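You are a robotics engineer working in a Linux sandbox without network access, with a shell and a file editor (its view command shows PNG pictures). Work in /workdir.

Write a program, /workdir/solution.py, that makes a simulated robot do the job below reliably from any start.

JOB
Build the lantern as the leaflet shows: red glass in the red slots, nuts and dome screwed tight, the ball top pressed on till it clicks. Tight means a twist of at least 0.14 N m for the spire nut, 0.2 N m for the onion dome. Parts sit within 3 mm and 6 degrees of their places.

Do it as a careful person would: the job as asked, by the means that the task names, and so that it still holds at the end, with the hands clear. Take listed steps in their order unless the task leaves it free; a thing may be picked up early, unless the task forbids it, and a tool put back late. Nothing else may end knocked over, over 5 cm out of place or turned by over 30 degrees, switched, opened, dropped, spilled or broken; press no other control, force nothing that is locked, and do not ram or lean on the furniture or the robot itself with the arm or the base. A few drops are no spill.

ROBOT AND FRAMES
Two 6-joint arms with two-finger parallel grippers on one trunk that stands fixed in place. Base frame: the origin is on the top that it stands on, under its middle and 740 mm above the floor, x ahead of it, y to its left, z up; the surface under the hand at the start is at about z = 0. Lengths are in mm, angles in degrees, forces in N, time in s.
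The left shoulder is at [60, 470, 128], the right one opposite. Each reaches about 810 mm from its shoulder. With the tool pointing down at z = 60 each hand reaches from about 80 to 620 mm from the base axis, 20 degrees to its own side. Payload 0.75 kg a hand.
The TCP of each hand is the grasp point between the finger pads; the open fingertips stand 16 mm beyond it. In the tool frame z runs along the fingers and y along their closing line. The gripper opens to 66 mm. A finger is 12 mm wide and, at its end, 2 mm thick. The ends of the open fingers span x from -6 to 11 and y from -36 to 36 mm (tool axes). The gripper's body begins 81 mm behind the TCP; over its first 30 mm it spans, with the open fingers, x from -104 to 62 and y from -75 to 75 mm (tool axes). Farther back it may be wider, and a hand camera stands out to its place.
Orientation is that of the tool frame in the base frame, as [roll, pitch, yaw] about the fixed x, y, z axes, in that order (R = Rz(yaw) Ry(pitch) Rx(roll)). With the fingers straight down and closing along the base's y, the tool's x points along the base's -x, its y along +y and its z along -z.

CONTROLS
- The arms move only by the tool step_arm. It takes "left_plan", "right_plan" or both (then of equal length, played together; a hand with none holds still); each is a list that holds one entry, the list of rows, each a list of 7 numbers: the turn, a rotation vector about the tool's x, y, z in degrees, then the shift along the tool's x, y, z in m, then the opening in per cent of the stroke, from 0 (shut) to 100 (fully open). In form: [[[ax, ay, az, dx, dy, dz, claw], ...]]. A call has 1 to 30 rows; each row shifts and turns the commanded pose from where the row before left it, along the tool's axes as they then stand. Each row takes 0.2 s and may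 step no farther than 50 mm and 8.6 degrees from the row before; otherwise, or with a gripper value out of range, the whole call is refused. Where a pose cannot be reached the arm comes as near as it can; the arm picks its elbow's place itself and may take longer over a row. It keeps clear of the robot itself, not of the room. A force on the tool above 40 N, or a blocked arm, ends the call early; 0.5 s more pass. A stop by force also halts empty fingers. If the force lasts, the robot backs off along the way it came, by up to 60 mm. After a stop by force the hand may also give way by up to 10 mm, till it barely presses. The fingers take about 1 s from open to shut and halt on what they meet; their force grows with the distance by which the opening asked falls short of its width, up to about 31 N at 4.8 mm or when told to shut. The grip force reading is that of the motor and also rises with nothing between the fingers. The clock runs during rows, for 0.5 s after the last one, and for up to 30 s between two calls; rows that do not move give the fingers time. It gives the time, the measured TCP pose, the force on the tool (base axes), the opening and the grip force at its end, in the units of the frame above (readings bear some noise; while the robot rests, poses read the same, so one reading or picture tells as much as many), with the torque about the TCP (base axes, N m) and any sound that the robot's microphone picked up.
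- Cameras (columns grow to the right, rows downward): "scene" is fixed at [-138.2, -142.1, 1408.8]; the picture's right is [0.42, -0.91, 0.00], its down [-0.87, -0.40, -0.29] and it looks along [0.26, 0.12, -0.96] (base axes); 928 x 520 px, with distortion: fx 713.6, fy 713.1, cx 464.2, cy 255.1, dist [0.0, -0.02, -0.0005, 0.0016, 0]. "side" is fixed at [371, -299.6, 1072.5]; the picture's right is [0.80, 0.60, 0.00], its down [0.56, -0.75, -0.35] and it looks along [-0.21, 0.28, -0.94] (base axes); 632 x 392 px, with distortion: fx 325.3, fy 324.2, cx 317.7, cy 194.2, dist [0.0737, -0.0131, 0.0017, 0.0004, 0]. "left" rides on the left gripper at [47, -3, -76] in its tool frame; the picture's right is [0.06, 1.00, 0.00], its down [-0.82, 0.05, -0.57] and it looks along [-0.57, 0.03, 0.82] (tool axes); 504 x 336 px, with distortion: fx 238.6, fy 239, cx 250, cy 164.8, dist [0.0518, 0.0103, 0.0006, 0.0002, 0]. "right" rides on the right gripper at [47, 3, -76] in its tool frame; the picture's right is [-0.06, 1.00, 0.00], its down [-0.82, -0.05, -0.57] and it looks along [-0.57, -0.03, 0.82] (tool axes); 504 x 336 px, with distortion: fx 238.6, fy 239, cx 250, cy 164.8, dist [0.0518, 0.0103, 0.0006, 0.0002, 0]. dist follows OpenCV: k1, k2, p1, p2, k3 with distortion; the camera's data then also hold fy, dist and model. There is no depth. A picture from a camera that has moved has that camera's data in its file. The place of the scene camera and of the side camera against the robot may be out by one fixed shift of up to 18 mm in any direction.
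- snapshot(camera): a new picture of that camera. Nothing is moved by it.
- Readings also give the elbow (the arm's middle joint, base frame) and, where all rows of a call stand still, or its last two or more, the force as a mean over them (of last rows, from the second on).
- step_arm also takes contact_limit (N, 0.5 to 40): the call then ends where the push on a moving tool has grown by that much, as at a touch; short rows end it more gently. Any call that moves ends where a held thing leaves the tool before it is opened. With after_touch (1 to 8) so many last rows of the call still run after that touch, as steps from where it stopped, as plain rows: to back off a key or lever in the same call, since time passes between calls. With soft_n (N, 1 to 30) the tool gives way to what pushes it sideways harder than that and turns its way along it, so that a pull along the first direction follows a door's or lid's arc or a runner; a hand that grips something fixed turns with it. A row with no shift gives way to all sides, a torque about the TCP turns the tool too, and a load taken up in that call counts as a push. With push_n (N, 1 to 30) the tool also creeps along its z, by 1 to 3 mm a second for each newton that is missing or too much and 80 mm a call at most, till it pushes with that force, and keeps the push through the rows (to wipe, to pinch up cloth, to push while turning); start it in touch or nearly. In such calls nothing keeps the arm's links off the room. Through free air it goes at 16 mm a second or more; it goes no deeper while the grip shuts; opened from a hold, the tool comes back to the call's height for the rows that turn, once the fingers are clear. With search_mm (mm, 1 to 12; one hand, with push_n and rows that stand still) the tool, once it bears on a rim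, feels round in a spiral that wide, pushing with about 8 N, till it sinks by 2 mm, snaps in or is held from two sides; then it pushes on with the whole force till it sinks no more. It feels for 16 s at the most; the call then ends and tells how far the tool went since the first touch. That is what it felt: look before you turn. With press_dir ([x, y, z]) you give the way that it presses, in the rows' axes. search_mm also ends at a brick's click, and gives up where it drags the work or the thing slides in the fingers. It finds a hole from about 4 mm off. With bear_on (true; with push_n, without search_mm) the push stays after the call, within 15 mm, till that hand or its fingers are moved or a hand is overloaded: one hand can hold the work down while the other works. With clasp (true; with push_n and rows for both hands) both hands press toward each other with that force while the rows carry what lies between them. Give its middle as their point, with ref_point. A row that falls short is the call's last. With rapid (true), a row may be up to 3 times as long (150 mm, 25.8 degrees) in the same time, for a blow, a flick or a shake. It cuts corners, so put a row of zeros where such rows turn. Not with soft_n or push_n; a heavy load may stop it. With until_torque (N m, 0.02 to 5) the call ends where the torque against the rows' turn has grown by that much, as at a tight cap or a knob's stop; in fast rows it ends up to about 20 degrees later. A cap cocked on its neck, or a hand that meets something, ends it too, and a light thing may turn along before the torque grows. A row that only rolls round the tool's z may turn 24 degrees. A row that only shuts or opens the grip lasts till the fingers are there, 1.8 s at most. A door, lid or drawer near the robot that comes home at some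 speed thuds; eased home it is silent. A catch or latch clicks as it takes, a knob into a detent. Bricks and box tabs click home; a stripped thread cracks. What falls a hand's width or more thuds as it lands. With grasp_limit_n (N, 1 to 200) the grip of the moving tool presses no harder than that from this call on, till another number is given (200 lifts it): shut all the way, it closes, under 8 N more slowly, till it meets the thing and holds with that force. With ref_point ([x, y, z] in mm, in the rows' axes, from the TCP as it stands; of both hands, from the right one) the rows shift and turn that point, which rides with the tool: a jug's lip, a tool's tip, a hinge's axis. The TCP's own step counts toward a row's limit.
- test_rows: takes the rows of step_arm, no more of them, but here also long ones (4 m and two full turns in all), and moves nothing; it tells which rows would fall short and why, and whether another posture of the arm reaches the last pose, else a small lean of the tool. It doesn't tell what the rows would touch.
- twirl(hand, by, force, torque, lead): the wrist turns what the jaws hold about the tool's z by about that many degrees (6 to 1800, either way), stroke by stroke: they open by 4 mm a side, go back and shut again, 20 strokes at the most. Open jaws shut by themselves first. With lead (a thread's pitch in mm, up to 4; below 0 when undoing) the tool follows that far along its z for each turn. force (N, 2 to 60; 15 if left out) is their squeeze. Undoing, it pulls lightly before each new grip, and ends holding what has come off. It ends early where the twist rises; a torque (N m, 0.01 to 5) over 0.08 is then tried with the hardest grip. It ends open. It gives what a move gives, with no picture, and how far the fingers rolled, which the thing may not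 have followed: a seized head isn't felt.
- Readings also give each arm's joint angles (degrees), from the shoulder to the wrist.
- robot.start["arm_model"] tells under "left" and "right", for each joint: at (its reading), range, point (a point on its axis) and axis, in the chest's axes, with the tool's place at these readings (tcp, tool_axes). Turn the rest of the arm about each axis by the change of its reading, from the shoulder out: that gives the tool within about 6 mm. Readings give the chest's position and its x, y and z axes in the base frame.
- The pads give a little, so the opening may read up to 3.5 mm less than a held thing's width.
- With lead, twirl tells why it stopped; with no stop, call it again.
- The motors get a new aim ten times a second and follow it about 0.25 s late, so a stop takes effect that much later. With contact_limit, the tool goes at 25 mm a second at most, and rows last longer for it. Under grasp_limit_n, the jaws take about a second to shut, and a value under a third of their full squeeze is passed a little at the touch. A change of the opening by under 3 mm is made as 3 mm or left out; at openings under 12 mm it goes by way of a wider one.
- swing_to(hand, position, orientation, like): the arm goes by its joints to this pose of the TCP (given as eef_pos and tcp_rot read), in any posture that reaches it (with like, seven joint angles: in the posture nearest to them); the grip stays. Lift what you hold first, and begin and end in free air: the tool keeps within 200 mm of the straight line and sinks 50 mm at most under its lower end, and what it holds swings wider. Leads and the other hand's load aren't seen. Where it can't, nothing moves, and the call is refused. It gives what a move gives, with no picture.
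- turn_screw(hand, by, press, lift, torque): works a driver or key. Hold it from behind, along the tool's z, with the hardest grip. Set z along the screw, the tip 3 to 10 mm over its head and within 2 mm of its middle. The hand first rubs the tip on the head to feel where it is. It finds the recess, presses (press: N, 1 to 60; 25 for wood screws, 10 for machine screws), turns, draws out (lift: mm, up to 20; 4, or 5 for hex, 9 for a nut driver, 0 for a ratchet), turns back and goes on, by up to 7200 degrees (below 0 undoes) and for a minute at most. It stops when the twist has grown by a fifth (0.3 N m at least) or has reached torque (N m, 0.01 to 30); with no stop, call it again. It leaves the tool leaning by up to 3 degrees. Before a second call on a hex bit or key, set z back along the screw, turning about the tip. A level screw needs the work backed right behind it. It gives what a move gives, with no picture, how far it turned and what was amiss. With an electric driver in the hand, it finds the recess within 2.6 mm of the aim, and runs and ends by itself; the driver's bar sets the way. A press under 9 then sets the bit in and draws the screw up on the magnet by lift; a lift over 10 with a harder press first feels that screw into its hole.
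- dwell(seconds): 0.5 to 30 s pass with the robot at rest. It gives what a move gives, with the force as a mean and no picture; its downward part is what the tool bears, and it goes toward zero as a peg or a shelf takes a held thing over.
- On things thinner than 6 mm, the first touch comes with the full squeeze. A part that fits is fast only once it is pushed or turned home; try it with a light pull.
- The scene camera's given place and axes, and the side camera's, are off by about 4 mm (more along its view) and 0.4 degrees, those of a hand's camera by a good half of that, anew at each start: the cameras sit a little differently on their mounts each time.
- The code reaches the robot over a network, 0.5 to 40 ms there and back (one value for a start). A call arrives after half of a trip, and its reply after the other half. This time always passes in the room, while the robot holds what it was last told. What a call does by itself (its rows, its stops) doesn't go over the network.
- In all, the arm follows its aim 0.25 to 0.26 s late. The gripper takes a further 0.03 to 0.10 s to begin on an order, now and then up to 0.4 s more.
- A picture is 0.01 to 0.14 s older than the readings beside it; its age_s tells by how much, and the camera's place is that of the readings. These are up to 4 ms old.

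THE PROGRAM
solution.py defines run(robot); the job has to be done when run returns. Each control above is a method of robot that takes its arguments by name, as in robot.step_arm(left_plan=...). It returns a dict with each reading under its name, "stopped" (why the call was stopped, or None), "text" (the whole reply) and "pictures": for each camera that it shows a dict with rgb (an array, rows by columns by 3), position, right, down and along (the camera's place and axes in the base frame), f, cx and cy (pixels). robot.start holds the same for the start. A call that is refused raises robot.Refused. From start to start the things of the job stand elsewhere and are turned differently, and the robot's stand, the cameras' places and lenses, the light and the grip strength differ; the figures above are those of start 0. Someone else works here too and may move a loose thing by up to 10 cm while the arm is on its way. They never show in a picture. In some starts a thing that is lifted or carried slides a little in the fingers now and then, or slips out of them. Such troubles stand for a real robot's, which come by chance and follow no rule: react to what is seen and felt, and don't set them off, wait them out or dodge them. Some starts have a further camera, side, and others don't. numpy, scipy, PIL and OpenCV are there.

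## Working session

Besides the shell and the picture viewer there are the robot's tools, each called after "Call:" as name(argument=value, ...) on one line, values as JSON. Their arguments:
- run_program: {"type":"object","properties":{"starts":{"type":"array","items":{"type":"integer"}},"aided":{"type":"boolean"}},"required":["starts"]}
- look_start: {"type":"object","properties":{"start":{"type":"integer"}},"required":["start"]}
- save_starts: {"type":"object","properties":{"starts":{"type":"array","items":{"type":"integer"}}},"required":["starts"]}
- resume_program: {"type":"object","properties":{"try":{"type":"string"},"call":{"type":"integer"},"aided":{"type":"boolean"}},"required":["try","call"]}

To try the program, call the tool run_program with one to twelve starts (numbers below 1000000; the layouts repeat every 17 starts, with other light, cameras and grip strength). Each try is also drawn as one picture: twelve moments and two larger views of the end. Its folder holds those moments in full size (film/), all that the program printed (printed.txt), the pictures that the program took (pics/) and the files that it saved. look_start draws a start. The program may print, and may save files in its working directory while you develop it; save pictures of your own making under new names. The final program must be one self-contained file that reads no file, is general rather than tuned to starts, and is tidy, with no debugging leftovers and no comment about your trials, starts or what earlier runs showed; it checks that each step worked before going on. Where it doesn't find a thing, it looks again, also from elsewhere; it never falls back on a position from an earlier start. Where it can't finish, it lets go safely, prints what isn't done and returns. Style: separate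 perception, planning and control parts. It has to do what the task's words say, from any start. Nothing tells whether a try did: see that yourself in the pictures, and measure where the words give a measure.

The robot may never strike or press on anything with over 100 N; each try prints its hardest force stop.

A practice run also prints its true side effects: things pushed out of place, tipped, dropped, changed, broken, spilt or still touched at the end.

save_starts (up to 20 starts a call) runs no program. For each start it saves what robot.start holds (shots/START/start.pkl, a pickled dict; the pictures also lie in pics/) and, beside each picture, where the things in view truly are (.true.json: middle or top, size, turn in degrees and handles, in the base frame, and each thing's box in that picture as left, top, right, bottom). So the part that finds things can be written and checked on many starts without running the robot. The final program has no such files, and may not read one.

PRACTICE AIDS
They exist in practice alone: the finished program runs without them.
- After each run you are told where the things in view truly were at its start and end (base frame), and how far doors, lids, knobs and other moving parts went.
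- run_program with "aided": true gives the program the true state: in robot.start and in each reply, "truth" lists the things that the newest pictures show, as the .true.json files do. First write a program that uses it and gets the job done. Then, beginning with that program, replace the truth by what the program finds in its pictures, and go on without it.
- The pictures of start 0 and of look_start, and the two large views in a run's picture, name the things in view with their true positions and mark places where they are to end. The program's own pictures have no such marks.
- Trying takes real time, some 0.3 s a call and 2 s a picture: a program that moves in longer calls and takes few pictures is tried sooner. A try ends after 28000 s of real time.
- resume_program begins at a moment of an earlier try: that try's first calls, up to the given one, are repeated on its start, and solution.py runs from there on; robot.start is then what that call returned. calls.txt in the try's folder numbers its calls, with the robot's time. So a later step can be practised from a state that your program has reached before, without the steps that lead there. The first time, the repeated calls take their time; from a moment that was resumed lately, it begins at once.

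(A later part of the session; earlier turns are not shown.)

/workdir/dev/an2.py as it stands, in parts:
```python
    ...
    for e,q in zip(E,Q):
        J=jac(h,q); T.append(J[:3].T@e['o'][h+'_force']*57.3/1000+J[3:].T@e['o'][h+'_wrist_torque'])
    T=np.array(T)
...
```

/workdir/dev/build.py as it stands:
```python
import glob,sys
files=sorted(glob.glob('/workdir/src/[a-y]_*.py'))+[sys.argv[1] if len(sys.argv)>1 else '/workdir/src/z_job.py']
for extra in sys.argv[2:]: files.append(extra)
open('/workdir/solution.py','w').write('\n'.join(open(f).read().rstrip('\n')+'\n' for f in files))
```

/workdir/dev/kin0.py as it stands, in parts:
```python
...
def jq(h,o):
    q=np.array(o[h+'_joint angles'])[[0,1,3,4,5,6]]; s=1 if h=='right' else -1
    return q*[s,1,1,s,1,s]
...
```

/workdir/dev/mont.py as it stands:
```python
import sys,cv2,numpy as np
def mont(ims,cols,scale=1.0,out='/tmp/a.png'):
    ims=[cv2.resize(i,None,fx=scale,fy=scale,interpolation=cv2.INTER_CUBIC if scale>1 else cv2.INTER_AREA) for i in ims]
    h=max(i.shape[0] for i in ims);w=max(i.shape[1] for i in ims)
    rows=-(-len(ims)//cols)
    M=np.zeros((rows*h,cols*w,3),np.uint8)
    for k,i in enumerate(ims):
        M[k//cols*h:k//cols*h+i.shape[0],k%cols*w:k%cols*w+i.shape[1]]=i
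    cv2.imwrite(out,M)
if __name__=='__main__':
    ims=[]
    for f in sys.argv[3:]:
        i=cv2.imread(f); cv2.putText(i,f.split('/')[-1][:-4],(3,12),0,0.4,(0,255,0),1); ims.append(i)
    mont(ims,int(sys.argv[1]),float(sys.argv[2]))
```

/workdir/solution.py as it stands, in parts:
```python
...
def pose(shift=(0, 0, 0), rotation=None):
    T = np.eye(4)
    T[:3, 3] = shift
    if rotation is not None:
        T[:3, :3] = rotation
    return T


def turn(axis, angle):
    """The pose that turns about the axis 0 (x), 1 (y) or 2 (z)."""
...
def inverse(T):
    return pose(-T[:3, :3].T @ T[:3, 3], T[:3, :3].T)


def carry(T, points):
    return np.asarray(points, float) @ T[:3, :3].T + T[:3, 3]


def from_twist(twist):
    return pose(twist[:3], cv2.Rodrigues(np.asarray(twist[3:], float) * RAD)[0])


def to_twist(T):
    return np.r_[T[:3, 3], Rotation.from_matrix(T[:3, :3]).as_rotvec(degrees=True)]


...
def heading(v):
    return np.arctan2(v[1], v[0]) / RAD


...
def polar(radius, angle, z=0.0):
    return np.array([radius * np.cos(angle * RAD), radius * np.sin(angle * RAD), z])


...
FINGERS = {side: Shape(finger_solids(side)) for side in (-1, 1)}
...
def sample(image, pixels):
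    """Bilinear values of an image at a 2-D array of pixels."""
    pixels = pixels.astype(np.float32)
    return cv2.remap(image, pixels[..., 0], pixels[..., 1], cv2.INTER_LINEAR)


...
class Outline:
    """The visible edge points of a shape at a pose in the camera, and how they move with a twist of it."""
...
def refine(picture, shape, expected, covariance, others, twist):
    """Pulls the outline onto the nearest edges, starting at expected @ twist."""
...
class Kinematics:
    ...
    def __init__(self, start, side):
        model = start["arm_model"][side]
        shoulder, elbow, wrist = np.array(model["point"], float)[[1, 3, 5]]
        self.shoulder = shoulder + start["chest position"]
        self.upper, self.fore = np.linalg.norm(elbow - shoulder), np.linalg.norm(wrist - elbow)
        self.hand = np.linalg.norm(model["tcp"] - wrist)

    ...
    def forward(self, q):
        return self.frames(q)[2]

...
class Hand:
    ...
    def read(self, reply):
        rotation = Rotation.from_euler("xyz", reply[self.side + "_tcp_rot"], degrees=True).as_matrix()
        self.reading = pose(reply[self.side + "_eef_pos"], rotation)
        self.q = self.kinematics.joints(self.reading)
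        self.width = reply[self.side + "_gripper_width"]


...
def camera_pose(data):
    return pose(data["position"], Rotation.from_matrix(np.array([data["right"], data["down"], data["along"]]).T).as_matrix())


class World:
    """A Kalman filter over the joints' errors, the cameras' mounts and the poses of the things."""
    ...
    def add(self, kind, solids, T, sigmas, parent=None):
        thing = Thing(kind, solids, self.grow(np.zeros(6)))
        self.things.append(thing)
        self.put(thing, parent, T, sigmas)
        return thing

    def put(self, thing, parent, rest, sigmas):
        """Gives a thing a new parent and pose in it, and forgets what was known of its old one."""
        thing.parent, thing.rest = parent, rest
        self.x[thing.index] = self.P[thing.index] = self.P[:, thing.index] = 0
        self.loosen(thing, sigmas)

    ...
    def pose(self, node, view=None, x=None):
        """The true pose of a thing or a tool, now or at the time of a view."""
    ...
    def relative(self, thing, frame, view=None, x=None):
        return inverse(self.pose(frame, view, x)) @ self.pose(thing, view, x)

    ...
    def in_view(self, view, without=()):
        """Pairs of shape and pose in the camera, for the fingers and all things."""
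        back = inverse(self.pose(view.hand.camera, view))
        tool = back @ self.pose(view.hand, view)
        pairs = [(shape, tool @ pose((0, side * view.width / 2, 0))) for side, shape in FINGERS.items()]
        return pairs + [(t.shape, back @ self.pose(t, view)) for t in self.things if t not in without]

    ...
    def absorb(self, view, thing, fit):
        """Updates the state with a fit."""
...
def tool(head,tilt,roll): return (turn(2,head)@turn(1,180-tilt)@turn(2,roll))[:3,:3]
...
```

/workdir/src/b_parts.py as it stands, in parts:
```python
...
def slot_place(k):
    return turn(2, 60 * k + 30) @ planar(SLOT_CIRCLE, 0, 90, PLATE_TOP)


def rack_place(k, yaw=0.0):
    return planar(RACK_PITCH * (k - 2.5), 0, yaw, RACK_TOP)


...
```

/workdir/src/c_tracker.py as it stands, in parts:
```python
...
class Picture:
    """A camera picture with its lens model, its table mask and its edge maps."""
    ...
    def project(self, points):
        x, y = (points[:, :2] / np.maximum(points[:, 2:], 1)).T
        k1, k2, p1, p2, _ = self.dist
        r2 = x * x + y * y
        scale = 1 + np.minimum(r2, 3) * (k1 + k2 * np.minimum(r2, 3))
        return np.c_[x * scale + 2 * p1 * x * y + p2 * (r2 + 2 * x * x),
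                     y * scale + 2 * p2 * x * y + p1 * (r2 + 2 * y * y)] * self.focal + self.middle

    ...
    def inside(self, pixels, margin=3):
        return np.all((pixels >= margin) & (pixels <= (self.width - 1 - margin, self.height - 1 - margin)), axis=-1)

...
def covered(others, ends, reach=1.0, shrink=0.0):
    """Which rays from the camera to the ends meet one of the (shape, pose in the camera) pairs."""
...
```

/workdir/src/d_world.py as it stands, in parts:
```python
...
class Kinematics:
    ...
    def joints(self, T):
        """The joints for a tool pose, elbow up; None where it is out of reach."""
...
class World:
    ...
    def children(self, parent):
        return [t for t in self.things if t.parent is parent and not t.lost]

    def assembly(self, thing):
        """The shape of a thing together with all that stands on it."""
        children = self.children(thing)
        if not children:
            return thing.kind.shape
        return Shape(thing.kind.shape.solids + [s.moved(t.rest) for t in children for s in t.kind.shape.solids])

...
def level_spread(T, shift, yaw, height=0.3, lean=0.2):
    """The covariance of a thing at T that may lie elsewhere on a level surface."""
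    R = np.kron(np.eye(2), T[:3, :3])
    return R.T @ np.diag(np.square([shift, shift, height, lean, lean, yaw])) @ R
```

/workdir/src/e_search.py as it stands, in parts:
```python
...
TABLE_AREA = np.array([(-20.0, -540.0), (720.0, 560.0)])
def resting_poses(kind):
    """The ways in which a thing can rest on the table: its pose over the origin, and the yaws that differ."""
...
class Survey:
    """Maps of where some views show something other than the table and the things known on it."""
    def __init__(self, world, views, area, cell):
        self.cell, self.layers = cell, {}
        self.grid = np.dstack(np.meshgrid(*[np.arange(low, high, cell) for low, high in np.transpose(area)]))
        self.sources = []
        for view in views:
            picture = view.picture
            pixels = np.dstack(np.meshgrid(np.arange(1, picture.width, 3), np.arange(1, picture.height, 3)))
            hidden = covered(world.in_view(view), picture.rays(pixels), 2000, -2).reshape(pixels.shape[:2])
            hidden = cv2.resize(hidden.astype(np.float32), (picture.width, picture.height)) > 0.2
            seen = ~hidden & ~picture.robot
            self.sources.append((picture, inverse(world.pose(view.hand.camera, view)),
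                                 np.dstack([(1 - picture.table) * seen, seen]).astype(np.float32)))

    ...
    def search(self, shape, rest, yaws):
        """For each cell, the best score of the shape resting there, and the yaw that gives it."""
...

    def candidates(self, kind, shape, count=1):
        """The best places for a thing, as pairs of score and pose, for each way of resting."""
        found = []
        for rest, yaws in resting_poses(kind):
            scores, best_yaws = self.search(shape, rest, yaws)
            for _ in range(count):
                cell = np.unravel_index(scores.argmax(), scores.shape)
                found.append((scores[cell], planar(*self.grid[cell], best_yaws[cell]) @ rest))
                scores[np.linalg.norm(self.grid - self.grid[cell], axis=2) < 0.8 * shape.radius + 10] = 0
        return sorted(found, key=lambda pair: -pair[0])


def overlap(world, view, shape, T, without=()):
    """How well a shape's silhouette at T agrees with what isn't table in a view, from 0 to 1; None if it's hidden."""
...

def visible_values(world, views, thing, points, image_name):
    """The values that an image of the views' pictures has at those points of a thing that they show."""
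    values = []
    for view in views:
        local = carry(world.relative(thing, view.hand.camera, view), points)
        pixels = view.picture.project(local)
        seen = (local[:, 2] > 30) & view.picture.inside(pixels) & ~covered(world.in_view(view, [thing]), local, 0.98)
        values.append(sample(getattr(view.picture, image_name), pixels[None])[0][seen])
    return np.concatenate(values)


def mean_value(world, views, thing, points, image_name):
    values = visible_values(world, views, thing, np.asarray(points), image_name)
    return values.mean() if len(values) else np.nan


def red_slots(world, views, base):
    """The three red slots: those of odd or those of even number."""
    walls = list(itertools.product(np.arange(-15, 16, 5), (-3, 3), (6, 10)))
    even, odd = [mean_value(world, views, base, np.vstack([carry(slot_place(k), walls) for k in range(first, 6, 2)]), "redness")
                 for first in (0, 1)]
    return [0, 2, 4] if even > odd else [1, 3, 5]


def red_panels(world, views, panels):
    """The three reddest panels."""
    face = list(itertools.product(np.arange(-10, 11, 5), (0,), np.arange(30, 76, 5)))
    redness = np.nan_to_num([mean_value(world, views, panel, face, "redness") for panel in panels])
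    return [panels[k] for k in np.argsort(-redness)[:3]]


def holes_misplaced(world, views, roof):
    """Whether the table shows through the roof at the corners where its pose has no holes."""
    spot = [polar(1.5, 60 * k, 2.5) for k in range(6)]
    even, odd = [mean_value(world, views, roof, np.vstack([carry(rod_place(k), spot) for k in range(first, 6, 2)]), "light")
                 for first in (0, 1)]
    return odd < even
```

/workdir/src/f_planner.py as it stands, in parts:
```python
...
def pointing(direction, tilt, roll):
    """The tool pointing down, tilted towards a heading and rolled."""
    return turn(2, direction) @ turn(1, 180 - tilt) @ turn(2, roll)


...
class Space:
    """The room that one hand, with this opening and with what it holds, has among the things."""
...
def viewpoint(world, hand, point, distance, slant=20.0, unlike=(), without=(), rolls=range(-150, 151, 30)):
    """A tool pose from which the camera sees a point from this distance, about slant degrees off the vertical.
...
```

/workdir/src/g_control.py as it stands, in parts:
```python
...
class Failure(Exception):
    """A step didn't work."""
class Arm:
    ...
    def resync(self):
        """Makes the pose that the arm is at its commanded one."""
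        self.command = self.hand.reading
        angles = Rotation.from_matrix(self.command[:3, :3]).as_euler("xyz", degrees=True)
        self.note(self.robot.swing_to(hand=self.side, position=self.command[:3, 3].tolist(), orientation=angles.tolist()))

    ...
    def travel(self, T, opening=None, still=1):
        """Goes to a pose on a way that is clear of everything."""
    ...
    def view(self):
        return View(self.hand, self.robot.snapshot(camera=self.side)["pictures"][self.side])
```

```bash
cd /workdir; python3 - <<'E'
s=open('src/e_search.py').read()
i=s.index('def holes_misplaced')
s=s[:i]+'''def sixth_turn_gain(world, views, thing):
    """How much better the base or the roof matches the views when it is turned by a sixth of a turn."""
    gain, tight = 0.0, np.diag([0.5, 0.5, 0.5, 0.2, 0.2, 0.3]) ** 2
    for view in views:
        T, others = world.relative(thing, view.hand.camera, view), world.in_view(view, [thing])
        fits = [refine(view.picture, thing.kind.shape, T @ turn(2, angle), tight, others, np.zeros(6)) for angle in (0, 60)]
        gain += fits[1].match - fits[0].match if all(fits) else 0
    return gain
'''
s=s.replace('''def visible_values(world, views, thing, points, image_name):
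    """The values that an image of the views' pictures has at those points of a thing that they show."""
    values = []
''','''def redness(world, views, thing, points):
    """The mean redness of those points of a thing that the views show."""
    values = [np.zeros(1)]
''')
s=s.replace('''        values.append(sample(getattr(view.picture, image_name), pixels[None])[0][seen])
    return np.concatenate(values)


def mean_value(world, views, thing, points, image_name):
    values = visible_values(world, views, thing, np.asarray(points), image_name)
    return values.mean() if len(values) else np.nan
''','''        values.append(sample(view.picture.redness, np.clip(pixels, -9, 2000)[None])[0][seen])
    return np.concatenate(values).mean()
''')
s=s.replace('''    even, odd = [mean_value(world, views, base, np.vstack([carry(slot_place(k), walls) for k in range(first, 6, 2)]), "redness")
                 for first in (0, 1)]
''','''    even, odd = [redness(world, views, base, np.vstack([carry(slot_place(k), walls) for k in range(first, 6, 2)]))
                 for first in (0, 1)]
    trace("slots", even, odd)
''')
s=s.replace('''    redness = np.nan_to_num([mean_value(world, views, panel, face, "redness") for panel in panels])
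    return [panels[k] for k in np.argsort(-redness)[:3]]
''','''    trace("panels", np.array([redness(world, views, panel, face) for panel in panels]))
    return sorted(panels, key=lambda panel: -redness(world, views, panel, face))[:3]
''')
open('src/e_search.py','w').write(s)
E
cat > src/h_lookout.py <<'E'

# ======================================================================================
# Skills: looking
# ======================================================================================

PARKED = np.array([0, -8, 78, 0, 110, 0.0])
SCAN = [(70, 370, 270, 15), (68, 310, 300, -12), (60, 290, 280, -32), (15, 290, 280, -32), (12, 330, 300, -8),
        (10, 370, 270, 20), (42, 380, 270, 10)]
LEAST_MATCH, LEAST_OVERLAP = 0.33, 0.62


class Lookout:
    """Finds things with the hand cameras and keeps the world up to date."""

    def __init__(self, robot):
        self.world = World(robot.start)
        self.arms = [Arm(robot, self.world, side) for side in ("left", "right")]
        for arm in self.arms:
            arm.resync()

    def park(self, arm):
        if np.abs(arm.hand.q - PARKED).max() > 12:
            arm.travel(arm.kinematics.forward(PARKED), still=0)

    def use(self, arm):
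        """Gets the other arm out of this one's way."""
        for other in self.arms:
            if other is not arm:
                self.park(other)
        return arm

    def observe(self, view, thing, covariance=None):
        """Fits a thing to a view; where it matches, the world is updated."""
        fit = self.world.fit(view, thing, covariance)
        trace_fit(self.world, view, thing, fit)
        good = fit is not None and fit.match > LEAST_MATCH and fit.cost < 30
        if good:
            self.world.absorb(view, thing, fit)
        return good

    def scan(self, swing=0.0):
        """Pictures of the whole table from high above."""
        views = []
        for arm in self.arms:
            if self.world.children(arm.hand):
                continue
            self.use(arm)
            for direction, radius, height, tilt in SCAN:
                direction = -np.sign(arm.kinematics.shoulder[1]) * (direction + swing)
                foot = arm.kinematics.shoulder * (1, 1, 0)
                try:
                    arm.travel(pose(foot + polar(radius, direction, height)) @ pointing(direction, tilt, swing), FULL_OPENING)
                except Failure:
                    continue
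                views.append(arm.view())
        return views

    def close_views(self, point, distance, slants, without=(), arm=None):
        """Pictures of a point from several sides."""
        views = []
        nearest = sorted(self.arms, key=lambda a: np.linalg.norm(a.kinematics.shoulder - point) + 80 * self.is_parked(a))
        arm = self.use(arm or next(a for a in nearest if not self.world.children(a.hand)))
        for slant in slants:
            cameras = [self.world.pose(view.hand.camera, view) for view in views]
            options = (viewpoint(self.world, arm.hand, point, distance * k, slant, cameras, without) for k in (1, 1.3, 1.7, 2.2))
            T = next((option for option in options if option is not None), None)
            if T is not None:
                arm.travel(T, FULL_OPENING)
                views.append(arm.view())
        return views

    @staticmethod
    def is_parked(arm):
        return np.abs(arm.hand.q - PARKED).max() < 12

    def find_base(self, base, views):
        """Finds the base in single views, as the arms' errors are not known yet."""
        candidates = []
        for view in views:
            score, T = Survey(self.world, [view], TABLE_AREA, 5).candidates(BASE, BASE.shape)[0]
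            candidates.append((score, view, T))
        rough, fits = np.diag([5, 5, 8, 2, 2, 3]) ** 2, []
        for score, view, T in sorted(candidates, key=lambda c: -c[0])[:5]:
            for angle in (0, 60):
                self.world.put(base, None, T @ turn(2, angle), np.zeros(6))
                fit = self.world.fit(view, base, rough)
                trace("base candidate", score, T[:2, 3], fit and fit.match, fit and fit.count)
                if fit:
                    fits.append((fit.match * min(fit.count, 250) ** 0.25, view, base.rest))
        base.lost = True
        if fits:
            _, view, T = max(fits, key=lambda f: f[0])
            self.world.put(base, None, T, level_spread(T, 25, 5, lean=0.05))
            base.lost = not self.observe(view, base, rough)
        return not base.lost

    def calibrate(self, arm, base):
        """Learns a hand's errors from pictures of the base at many angles."""
        self.use(arm)
        views, way = [], 1 if arm.hand.q[5] < 0 else -1
        for roll, distance, slant in ((0, 260, 15), (-55, 220, 35), (-110, 230, 10), (-160, 220, 30),
                                      (-30, 200, 45), (50, 230, 5), (110, 210, 40), (160, 230, 15)):
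            centre = carry(self.world.pose(base), (0, 0, 45))
            cameras = [self.world.pose(view.hand.camera, view) for view in views]
            T = viewpoint(self.world, arm.hand, centre, distance, slant, cameras, [base], [way * roll])
            if T is not None:
                arm.travel(T, FULL_OPENING)
                view = arm.view()
                if self.observe(view, base):
                    views.append(view)
        if len(views) < 4:
            raise Failure(f"the {arm.side} camera can't make out the base")
        return views

    def resolve_sixth_turn(self, thing, views):
        gain = sixth_turn_gain(self.world, views, thing)
        trace("sixth turn gain", thing.kind.name, gain)
        if gain > 0:
            T = self.world.pose(thing) @ turn(2, 60)
            self.world.put(thing, None, T, level_spread(T, 2, 1, lean=0.05))
            for view in views:
                self.observe(view, thing)

    def identify(self, point, things, views):
        """Which of the lost things the views show at a point, if any; it is put into the world."""
        options = []
        big = things[0].kind.shape.radius > 80
        margin = max(self.world.assembly(thing).radius for thing in things) + 40
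        survey = Survey(self.world, views, (point[:2] - margin, point[:2] + margin), 2.5 if big else 1.0)
        for thing in {thing.kind: thing for thing in things}.values():
            shape = self.world.assembly(thing)
            for _, T in survey.candidates(thing.kind, shape, around=point):
                overlaps = [o for view in views for o in [overlap(self.world, view, shape, T)] if o is not None]
                options.append((np.mean(overlaps) if overlaps else 0, thing, T))
        trace("identify", point, [(t.kind.name, round(s, 2), round(T[2, 2])) for s, t, T in options])
        score, thing, T = max(options, key=lambda option: option[0])
        if score < LEAST_OVERLAP:
            return None
        self.world.put(thing, None, T, level_spread(T, 3 if big else 2, 2 if big else 10))
        for view in views:
            self.observe(view, thing)
        if thing.kind.period == 120:
            self.resolve_sixth_turn(thing, views)
        return thing

    def discover(self, things, views, area=TABLE_AREA):
        """Looks closely at the likely places that the views give for lost things; returns the close views."""
        taken = []
        for big in (True, False):
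            wanted = [t for t in things if t.lost and (t.kind.shape.radius > 80) == big]
            if not wanted:
                continue
            survey, spots = Survey(self.world, views, area, 4 if big else 2.5), []
            for thing in {thing.kind: thing for thing in wanted}.values():
                shape = self.world.assembly(thing)
                count = 2 + sum(t.kind is thing.kind for t in wanted)
                spots += [(score, carry(T, shape.centre)) for score, T in survey.candidates(thing.kind, shape, count)]
            visited = []
            while spots and wanted:
                arm = min(self.arms, key=self.is_parked)
                spots.sort(key=lambda spot: np.linalg.norm(spot[1] - arm.tool[:3, 3]) / 5000 - spot[0])
                score, point = spots.pop(0)
                if score < 0.3 or any(np.linalg.norm((point - p)[:2]) < r for p, r in visited):
                    continue
                trace("spot", score, point)
                close = self.close_views(point, 290 if big else 160, (15, 35))
                thing = self.identify(point, wanted, close) if close else None
                visited.append((point, 40 if big else 14 + (thing.kind.width / 2 if thing else 0)))
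                if thing:
                    wanted.remove(thing)
                    taken += close
        return taken
E
python3 - <<'E'
s=open('/workdir/src/e_search.py').read()
s=s.replace('''    def candidates(self, kind, shape, count=1):
        """The best places for a thing, as pairs of score and pose, for each way of resting."""
        found = []
        for rest, yaws in resting_poses(kind):
            scores, best_yaws = self.search(shape, rest, yaws)
''','''    def candidates(self, kind, shape, count=1, around=None):
        """The best places for a thing, as pairs of score and pose, for each way of resting."""
        found = []
        for rest, yaws in resting_poses(kind):
            scores, best_yaws = self.search(shape, rest, yaws)
            if around is not None:
                scores *= np.linalg.norm(self.grid - around[:2], axis=2) < 25
''')
open('/workdir/src/e_search.py','w').write(s)
E
cat > dev/trace.py <<'E'


# ---- development tracing ----
import pickle, time as _time
np.set_printoptions(linewidth=220,suppress=True,precision=2)
_T={'t':0,'n':0,'pic':0,'robot':None,'log':[]}
def _fmt(a):
    if isinstance(a,(float,np.floating)): return f'{a:.2f}'
    return str(a).replace('np.float64','').replace('np.float32','')
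def trace(*a): print(f"[{_T['n']} {_T['t']:.0f}s]",*map(_fmt,a),flush=True)
def _draw(world,view,items,name):
    pic=view.picture; s=2
    im=cv2.resize((255*(pic.rgb[...,::-1]/255)**.8).astype(np.uint8),None,fx=s,fy=s,interpolation=cv2.INTER_CUBIC)
    for sh,T,others,col in items:
        for p in Outline(pic,sh,T,others).pixels: cv2.circle(im,tuple(((p+.5)*s*16-8).astype(int)),10,col,-1,cv2.LINE_AA,4)
    cv2.imwrite(name,im,[cv2.IMWRITE_JPEG_QUALITY,85])
def trace_fit(world,view,thing,fit):
    E=world.relative(thing,view.hand.camera,view); n=getattr(view,'n',0)
    if fit is None: trace('fit',n,thing.kind.name,None)
    else: trace('fit',n,thing.kind.name,'match',fit.match,'n',fit.count,'cost',fit.cost,'d',to_twist(inverse(E)@fit.T))
    o=world.in_view(view,[thing])
    _draw(world,view,[(thing.kind.shape,E,o,(255,0,255))]+([(thing.kind.shape,fit.T,o,(0,255,0))] if fit else []),f"f{n:04d}_{thing.kind.name.replace(' ','_')}.jpg")
_view=Arm.view
def _view2(self):
    v=_view(self); v.n=_T['n']; return v
Arm.view=_view2
class _Spy:
    def __init__(s,r): s._r=r; s.start=r.start; s.Refused=r.Refused
    def __getattr__(s,name):
        f=getattr(s._r,name)
        def g(**k):
            o=f(**k); _T['n']+=1; _T['t']=o.get('t',_T['t']); _T['last']=o
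            if name!='snapshot': _T['log'].append((_T['n'],name,k,{a:b for a,b in o.items() if a not in('pictures','truth')}))
            if 'truth' in o: _T['truth']=o['truth']
            odd=[l for l in o['text'].split('\n') if l.split(':')[0] not in _KEYS] if name!='snapshot' else []
            if odd: trace('REPLY',name,' | '.join(odd))
            return o
        return g
_KEYS={'t','chest position','chest axes'}|{h+'_'+k for h in('left','right') for k in('eef_pos','tcp_rot','force','wrist_torque','gripper_width','grip_force','joint angles','elbow')}
_run=run
def run(robot):
    t0=_time.time()
    try: _run(_Spy(robot))
    finally:
        pickle.dump(_T['log'],open('log.pkl','wb')); trace('real',_time.time()-t0,'cpu',_time.process_time())
E
cat > dev/x2.py <<'E'


def run(robot):
    L=Lookout(robot); W=L.world
    base=W.add(BASE); leaflet=W.add(LEAFLET); crack=W.add(COLUMN_RACK); prack=W.add(PANEL_RACK)
    cols=[W.add(COLUMN) for k in range(6)]; pans=[W.add(PANEL) for k in range(6)]
    for k in range(6):
        W.put(cols[k],crack,rack_place(k),[1,1,.2,.5,.5,0]); W.put(pans[k],prack,rack_place(k,60),[1,.5,.3,2.5,.3,1])
    rest=[W.add(k) for k in (ROOF,SOCKET,CANDLE,DOME,BALL,NUT,NUT,NUT)]
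    views=L.scan()
    trace(L.find_base(base,views), W.pose(base)[:2,3])
    score,T=Survey(W,views,TABLE_AREA,6).candidates(LEAFLET,LEAFLET.shape)[0]; trace('leaflet',score,T[:2,3],heading(T[:,0]))
    W.put(leaflet,None,T,np.zeros(6))
    cal=[]
    for a in L.arms[::-1]: cal+=L.calibrate(a,base); trace(a.side,W.x[a.hand.index],W.x[a.hand.camera.index])
    L.resolve_sixth_turn(base,cal[::3])
    trace(red_slots(W,cal,base))
    pickle.dump((W.x,W.P,base.rest),open('w.pkl','wb'))
    close=L.discover([crack,prack]+rest,views+cal)
    red_panels(W,views+cal+close,pans)
    for t in W.things: trace(t.kind.name,t.lost,W.pose(t)[:3,3],heading(W.pose(t)[:,0]),W.pose(t)[2,2])
E
python3 dev/build.py dev/x2.py dev/trace.py; cat > dev/fake.py <<'E'
"""Kinematic stand-in for the robot, to catch plain bugs before a real try."""
import sys,pickle,os
os.makedirs('/tmp/fake',exist_ok=True); os.chdir('/tmp/fake')
exec(open('/workdir/solution.py').read())
class R:
    class Refused(Exception): pass
    def __init__(s,n):
        s.start=pickle.load(open(f'/workdir/shots/{n}/start.pkl','rb')); s.o={k:v for k,v in s.start.items() if k!='pictures'}; s.o['text']='t: 0'
        s.T={h:pose(s.o[h+'_eef_pos'],Rotation.from_euler('xyz',s.o[h+'_tcp_rot'],degrees=True).as_matrix()) for h in('left','right')}
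        s.cam={h:inverse(s.T[h])@camera_pose(s.start['pictures'][h]) for h in s.T}
    def rep(s):
        for h,T in s.T.items(): s.o[h+'_eef_pos']=T[:3,3].tolist(); s.o[h+'_tcp_rot']=Rotation.from_matrix(T[:3,:3]).as_euler('xyz',degrees=True).tolist()
        return dict(s.o)
    def swing_to(s,hand,position,orientation): s.o['t']+=.7; return s.rep()
    def step_arm(s,**k):
        for h in s.T:
            for r in k.get(h+'_plan',[[]])[0]:
                assert np.linalg.norm(r[:3])<=8.6 and np.linalg.norm(r[3:6])<=.05
                s.T[h]=s.T[h]@from_twist(np.r_[np.array(r[3:6])*1000,r[:3]]); s.o['t']+=.2; s.o[h+'_gripper_width']=r[6]*.66
        s.o['t']+=.5; return s.rep()
    def snapshot(s,camera):
        d=dict(s.start['pictures'][camera]); T=s.T[camera]@s.cam[camera]; d.update(position=T[:3,3],right=T[:3,0],down=T[:3,1],along=T[:3,2]); print(camera,s.T[camera][:3,3],s.o['t'])
        return dict(text='',pictures={camera:d})
run(R(int(sys.argv[1])))
E
cd dev; export OMP_NUM_THREADS=1 OPENBLAS_NUM_THREADS=1; timeout 200 python3 fake.py 0 2>&1 | tail -50
```

```text
left [185.55 125.6  278.8 ] 8.600000000000003
left [176.74 181.54 302.19] 10.499999999999998
left [383.32 401.32 300.7 ] 13.19999999999999
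left [421.22 406.34 278.61] 14.899999999999986
left [343.63 214.8  272.91] 16.999999999999982
right [ 186.75 -122.31  270.  ] 22.999999999999964
right [ 176.74 -181.54  302.19] 24.69999999999996
right [ 383.32 -401.32  300.7 ] 27.399999999999952
right [ 421.22 -406.34  278.61] 29.099999999999948
right [ 343.63 -214.8   272.91] 31.199999999999942
[24 31s] base candidate 0.50 [560. 295.] 0.18 707
[24 31s] base candidate 0.50 [560. 295.] 0.18 710
[24 31s] base candidate 0.50 [180. -10.] 0.19 726
[24 31s] base candidate 0.50 [180. -10.] 0.18 740
[24 31s] base candidate 0.49 [525. -45.] 0.21 628
[24 31s] base candidate 0.49 [525. -45.] 0.21 643
[24 31s] base candidate 0.47 [ 240. -245.] 0.22 579
[24 31s] base candidate 0.47 [ 240. -245.] 0.28 571
[24 31s] base candidate 0.47 [ 350. -125.] 0.19 623
[24 31s] base candidate 0.47 [ 350. -125.] 0.18 553
[24 31s] fit 5 base match 0.28 n 571 cost 13.41 d [-11.68   0.1   -0.96   0.43   0.45  -8.4 ]
[24 31s] False [ 240. -245.]
[24 31s] leaflet 0.77 [ 628. -258.] 0.00
right [ 262.08 -272.49  222.21] 32.89999999999994
[26 33s] fit 26 base match 0.28 n 461 cost 23.37 d [-68.61  73.08   8.61   2.8    1.32  16.59]
right [ 252.88 -301.12  171.87] 35.59999999999997
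[28 36s] fit 28 base match 0.12 n 613 cost 8.50 d [-70.58  16.12  -8.95   0.83   3.57   2.27]
right [ 230.73 -253.31  191.42] 38.300000000000004
[30 38s] fit 30 base match 0.35 n 402 cost 21.52 d [-21.71 -91.91  -5.98   0.7    0.45  11.37]
right [ 365.19 -281.57  163.75] 40.60000000000003
[32 41s] fit 32 base match 0.06 n 1062 cost 4.26 d [-4.81  3.39 -0.49 -0.58  1.52  0.06]
right [ 295.6 -379.6  135.8] 45.50000000000009
[34 46s] fit 34 base match 0.07 n 905 cost 1.81 d [-3.92  4.7  -2.85  1.3   0.56  0.32]
right [ 360.2  -318.88  179.31] 49.60000000000014
[36 50s] fit 36 base match 0.11 n 941 cost 19.01 d [-27.06   1.61  -2.09  -0.17   4.86   1.08]
right [ 357.43 -255.48  145.95] 52.50000000000018
[38 53s] fit 38 base match 0.05 n 1037 cost 10.73 d [  2.99 -14.33  -5.95   0.62  -1.79  -0.53]
right [ 365.32 -346.38  178.33] 55.20000000000021
[40 55s] fit 40 base match 0.06 n 991 cost 5.11 d [-9.84 -2.9  -3.08  0.3   1.34 -0.25]
[40 55s] real 10.06 cpu 10.38
Traceback (most recent call last):
  File "/workdir/dev/fake.py", line 24, in <module>
    run(R(int(sys.argv[1])))
    ~~~^^^^^^^^^^^^^^^^^^^^^
  File "<string>", line 1437, in run
  File "<string>", line 1387, in run
  File "<string>", line 1311, in calibrate
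Failure: the right camera can't make out the base
```

```bash
cd /workdir; sed -i 's/^SCAN = .*/SCAN = [(70, 370, 270, 15), (68, 320, 300, -10), (65, 220, 265, -15), (10, 220, 265, -15), (12, 330, 300, -8),/; s/^        (10, 370, 270, 20), (42, 380, 270, 10)\]/        (12, 370, 270, 20), (42, 380, 270, 10)]/' src/h_lookout.py; cd dev; sed -i 's/^for f in sorted.*/def trace(*a): print(*a)\ndef trace_fit(*a): pass\n&/' lib.py; cat > t9.py <<'E'
from lib import *
st=pickle.load(open('/workdir/shots/0/start.pkl','rb')); W=World(st)
g=np.dstack(np.meshgrid(np.arange(560,-560,-4.),np.arange(720,-20,-4.)))[...,::-1]; P=np.c_[g.reshape(-1,2),np.zeros(g[...,0].size)]; cnt=np.zeros(len(P))
for h in W.hands.values():
    pic=Picture(st['pictures'][h.side]); sp=Space(W,h,66)
    for d,r,z,t in SCAN:
        d=-np.sign(h.kinematics.shoulder[1])*d; T=pose(h.kinematics.shoulder*(1,1,0)+polar(r,d,z))@pointing(d,t,0); print(h.side,sp.joints(T))
        B=inverse(T@h.camera.rest); l=carry(B,P)
        cnt+=(l[:,2]>30)&pic.inside(pic.project(l))&~covered([(s,B@T@pose((0,k*33,0))) for k,s in FINGERS.items()],l)&(np.linalg.norm(l,axis=1)<600)
im=cv2.applyColorMap((np.clip(cnt,0,6)*42).reshape(g.shape[:2]).astype(np.uint8),cv2.COLORMAP_JET); cv2.imwrite('/tmp/a.png',cv2.resize(im,None,fx=2.5,fy=2.5,interpolation=0))
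E
python3 t9.py; cd ..; python3 dev/build.py dev/x2.py dev/trace.py
```

```text
left [-70.     3.7   80.67   0.    80.63  -0.  ]
left [-68.    11.83  64.86  -0.   113.31  -0.  ]
left [-65.    -5.12  90.33  -0.   109.79  -0.  ]
left [-10.    -5.12  90.33   0.   109.79   0.  ]
left [-12.    12.51  63.81  -0.   111.68  -0.  ]
left [-12.     0.49  85.     0.    74.51  -0.  ]
left [-42.     8.93  74.12   0.    86.95  -0.  ]
right [70.    3.7  80.66 -0.   80.64 -0.  ]
right [ 68.    11.84  64.85   0.   113.32  -0.  ]
right [ 65.    -5.12  90.32   0.   109.79   0.  ]
right [ 10.    -5.12  90.32   0.   109.79   0.  ]
right [ 12.    12.52  63.8    0.   111.68   0.  ]
right [12.    0.49 85.    0.   74.51 -0.  ]
right [42.    8.94 74.11  0.   86.95  0.  ]
```

View /tmp/a.png

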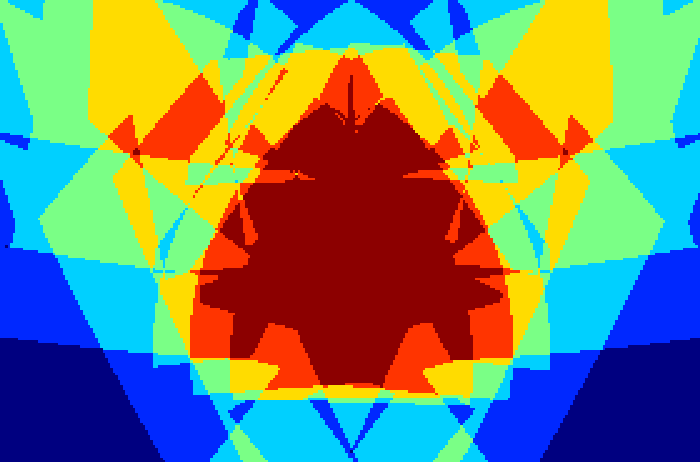

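Call:
run_program(starts=[0,2], aided=true)

```text
start 0: the program crashed; ended at 218 s after 98 calls; force stops 0; side effects: none; picture: runs/006_start0/film.png
truly, at the start (base frame, mm): lantern base middle [316.0, 15.0, 63.0], turned 88.0 degrees; candle socket middle [166.0, 47.0, 14.0], turned 5.0 degrees; short candle middle [419.0, -112.0, 29.0], turned 112.0 degrees; lantern column middle [184.0, 370.0, 60.0], turned -110.0 degrees; pierced brass panel middle [288.0, 449.0, 59.0], turned -29.0 degrees; lantern column middle [167.0, 323.0, 60.0], turned -110.0 degrees; red glass panel middle [292.0, 299.0, 59.0], turned -29.0 degrees; lantern column middle [150.0, 276.0, 60.0], turned -110.0 degrees; pierced brass panel middle [290.0, 399.0, 59.0], turned -29.0 degrees; lantern column middle [133.0, 229.0, 60.0], turned -110.0 degrees; red glass panel middle [293.0, 249.0, 59.0], turned -29.0 degrees; lantern column middle [116.0, 182.0, 60.0], turned -110.0 degrees; pierced brass panel middle [291.0, 349.0, 59.0], turned -29.0 degrees; lantern column middle [99.0, 135.0, 60.0], turned -110.0 degrees; red glass panel middle [294.0, 199.0, 59.0], turned -29.0 degrees; lantern roof middle [272.0, -191.0, 14.0], turned -112.0 degrees
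truly, at the end (base frame, mm): lantern base middle [316.0, 15.0, 63.0], turned 88.0 degrees; candle socket middle [166.0, 47.0, 14.0], turned 5.0 degrees; short candle middle [419.0, -112.0, 29.0], turned 112.0 degrees; lantern column middle [184.0, 370.0, 60.0], turned -110.0 degrees; pierced brass panel middle [288.0, 449.0, 59.0], turned -29.0 degrees; lantern column middle [167.0, 323.0, 60.0], turned -110.0 degrees; red glass panel middle [292.0, 299.0, 59.0], turned -29.0 degrees; lantern column middle [150.0, 276.0, 60.0], turned -110.0 degrees; pierced brass panel middle [290.0, 399.0, 59.0], turned -29.0 degrees; lantern column middle [133.0, 229.0, 60.0], turned -110.0 degrees; red glass panel middle [293.0, 249.0, 59.0], turned -29.0 degrees; lantern column middle [116.0, 182.0, 60.0], turned -110.0 degrees; pierced brass panel middle [291.0, 349.0, 59.0], turned -29.0 degrees; lantern column middle [99.0, 135.0, 60.0], turned -110.0 degrees; red glass panel middle [294.0, 199.0, 59.0], turned -29.0 degrees; lantern roof middle [272.0, -191.0, 14.0], turned -112.0 degrees
ght joints allow a turn about the tool's z of: [20.0, -320.0]
[90 202s] identify [ 420.  -112.5   24. ] [('candle', (0.93), 1), ('candle', (0.55), 0), ('dome', (0.33), 1), ('ball', (0.5), 1), ('nut', (0.55), 0), ('nut', (0.49), 1)]
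[90 202s] fit 88 candle match 0.97 n 65 cost 4.50 d [-0.19 -0.54 -0.38  0.09 -0.43  0.03]
[90 202s] fit 90 candle match 0.73 n 86 cost 16.39 d [ 0.83 -0.2  -1.42  0.14  0.16  1.8 ]
[90 202s] spot 0.95 [ 447.5  -312.5    27.25]
[91 208s] REPLY step_arm right joints allow a turn about the tool's z of: [60.0, -280.0]
[93 212s] REPLY step_arm right joints allow a turn about the tool's z of: [70.0, -270.0]
[94 212s] identify [ 447.5  -312.5    27.25] [('dome', (0.19), 1), ('ball', (0.02), 1), ('nut', (0.02), 0), ('nut', (0.02), 1)]
[94 212s] spot 0.97 [ 247.5  -322.5     9.85]
[95 215s] REPLY step_arm right joints allow a turn about the tool's z of: [110.0, -230.0]
[97 218s] REPLY step_arm right joints allow a turn about the tool's z of: [170.0, -180.0] | the right upper arm leant on something, up to 45 N | hardest press of base, trunk or arm so far: 44 N | stops so far: 1 | stopped in row 11 (right hand): the arm was blocked (upper arm on something outside); the commanded pose is now the measured one
The right arm stopped: stopped in row 11 (right hand): the arm was blocked (upper arm on something outside); the commanded pose is now the measured one
[98 218s] REPLY swing_to the right upper arm leant on something, up to 13 N | hardest press of base, trunk or arm so far: 44 N | stops so far: 1
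[98 218s] real 261.02 cpu 41.58
Traceback (most recent call last):
  File "solution.py", line 1437, in run
    try: _run(_Spy(robot))
         ~~~~^^^^^^^^^^^^^
  File "solution.py", line 1391, in run
    close=L.discover([crack,prack]+rest,views+cal)
  File "solution.py", line 1365, in discover
    close = self.close_views(point, 290 if big else 160, (15, 35))
  File "solution.py", line 1267, in close_views
    arm.travel(T, FULL_OPENING)
    ~~~~~~~~~~^^^^^^^^^^^^^^^^^
  File "solution.py", line 1149, in travel
    self.follow(path, still)
    ~~~~~~~~~~~^^^^^^^^^^^^^
  File "solution.py", line 1138, in follow
    raise Failure(f"the {self.side} arm was stopped on its way")
<run_path>.Failure: the right arm was stopped on its way

start 2: the program ran to its end; ended at 249 s after 113 calls; force stops 0; side effects: none; picture: runs/006_start2/film.png
truly, at the start (base frame, mm): lantern base middle [266.0, -19.0, 63.0], turned -93.0 degrees; candle socket middle [398.0, -93.0, 14.0], turned 98.0 degrees; short candle middle [165.0, -350.0, 29.0], turned -128.0 degrees; lantern column middle [248.0, 364.0, 60.0], turned -80.0 degrees; pierced brass panel middle [377.0, 369.0, 59.0], turned -29.0 degrees; lantern column middle [257.0, 314.0, 60.0], turned -80.0 degrees; red glass panel middle [379.0, 219.0, 59.0], turned -29.0 degrees; lantern column middle [266.0, 265.0, 60.0], turned -80.0 degrees; pierced brass panel middle [377.0, 319.0, 59.0], turned -29.0 degrees; lantern column middle [275.0, 216.0, 60.0], turned -80.0 degrees; red glass panel middle [379.0, 169.0, 59.0], turned -29.0 degrees; lantern column middle [284.0, 167.0, 60.0], turned -80.0 degrees; pierced brass panel middle [378.0, 269.0, 59.0], turned -29.0 degrees; lantern column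 middle [293.0, 118.0, 60.0], turned -80.0 degrees; red glass panel middle [380.0, 119.0, 59.0], turned -29.0 degrees; lantern roof middle [301.0, -295.0, 14.0], turned -89.0 degrees
truly, at the end (base frame, mm): lantern base middle [266.0, -19.0, 63.0], turned -93.0 degrees; candle socket middle [398.0, -93.0, 14.0], turned 98.0 degrees; short candle middle [165.0, -350.0, 29.0], turned -128.0 degrees; lantern column middle [248.0, 364.0, 60.0], turned -80.0 degrees; pierced brass panel middle [377.0, 368.0, 59.0], turned -30.0 degrees; lantern column middle [257.0, 314.0, 60.0], turned -80.0 degrees; red glass panel middle [377.0, 218.0, 59.0], turned -30.0 degrees; lantern column middle [266.0, 265.0, 60.0], turned -80.0 degrees; pierced brass panel middle [377.0, 318.0, 59.0], turned -30.0 degrees; lantern column middle [275.0, 216.0, 60.0], turned -80.0 degrees; red glass panel middle [377.0, 169.0, 59.0], turned -30.0 degrees; lantern column middle [284.0, 167.0, 60.0], turned -80.0 degrees; pierced brass panel middle [377.0, 268.0, 59.0], turned -30.0 degrees; lantern column middle [293.0, 118.0, 60.0], turned -80.0 degrees; red glass panel middle [374.0, 113.0, 59.0], turned -30.0 degrees; lantern roof middle [301.0, -295.0, 14.0], turned -89.0 degrees
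y [ 430.   -402.5    27.25] [('dome', (0.93), 1), ('nut', (0.47), 0), ('nut', (0.42), 1)]
[107 231s] fit 105 dome match 0.78 n 159 cost 2.28 d [-0.19  0.17  0.47  0.04  0.24 -0.05]
[107 231s] fit 107 dome match 0.75 n 143 cost 0.88 d [ 0.16  0.23 -0.14  0.04 -0.01 -0.05]
[107 231s] spot 0.84 [445.  145.    8.5]
[108 236s] REPLY step_arm right joints allow a turn about the tool's z of: [180.0, -170.0]
[109 241s] REPLY step_arm left joints allow a turn about the tool's z of: [150.0, -190.0]
[111 248s] REPLY step_arm left joints allow a turn about the tool's z of: [290.0, -50.0]
[112 248s] REPLY step_arm left_mean force: [4.65, -5.51, 5.86] | right_mean force: [6.43, 0.5, 3.6] | left joints allow a turn about the tool's z of: [290.0, -50.0]
[113 248s] identify [445.  145.    8.5] [('nut', (0.82), 0), ('nut', (0.67), 1)]
[113 248s] fit 110 nut match 0.63 n 67 cost 1.23 d [-0.2  -1.82 -0.63 -2.11 -0.06 -0.  ]
[113 248s] fit 113 nut match 0.62 n 60 cost 9.26 d [-0.97  0.58  0.91 -0.21 -0.1  -0.03]
[113 248s] panels [ 0.29  0.26 -0.04 -0.05 -0.06 -0.  ]
[113 248s] base False [263.45 -19.34  -0.03] 86.83 1.00
[113 248s] leaflet False [562.  36.   0.] 8.00 1.00
[113 248s] column rack False [268.83 240.06  -0.34] 100.36 1.00
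[113 248s] panel rack False [375.15 292.43   0.09] 90.78 1.00
[113 248s] column False [291.39 117.1   11.58] 100.36 1.00
[113 248s] column False [282.4  166.29  11.61] 100.36 1.00
[113 248s] column False [273.4  215.47  11.64] 100.36 1.00
[113 248s] column False [264.41 264.66  11.68] 100.36 1.00
[113 248s] column False [255.41 313.84  11.71] 100.36 1.00
[113 248s] column False [246.42 363.02  11.74] 100.36 1.00
[113 248s] panel False [376.83 167.44  12.08] 150.78 1.00
[113 248s] panel False [376.15 217.43  12.08] 150.78 1.00
[113 248s] panel False [375.47 267.43  12.09] 150.78 1.00
[113 248s] panel False [374.79 317.42  12.09] 150.78 1.00
[113 248s] panel False [374.12 367.42  12.09] 150.78 1.00
[113 248s] panel False [373.44 417.41  12.09] 150.78 1.00
[113 248s] roof False [ 297.17 -296.26   -0.24] 90.50 1.00
[113 248s] socket False [395.26 -94.59   0.33] -0.51 1.00
[113 248s] candle False [ 161.06 -350.05   -0.48] 0.71 1.00
[113 248s] dome False [ 428.62 -400.45    0.11] -0.10 1.00
[113 248s] ball False [ 146.08 -108.91    0.45] 0.04 1.00
[113 248s] nut False [443.76 132.87   9.03] 77.03 0.00
[113 248s] nut False [429.67 -29.2    8.5 ] -124.50 -0.00
[113 248s] nut False [ 372.81 -180.23    8.11] -165.39 -0.00
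[113 248s] real 293.23 cpu 48.35
```

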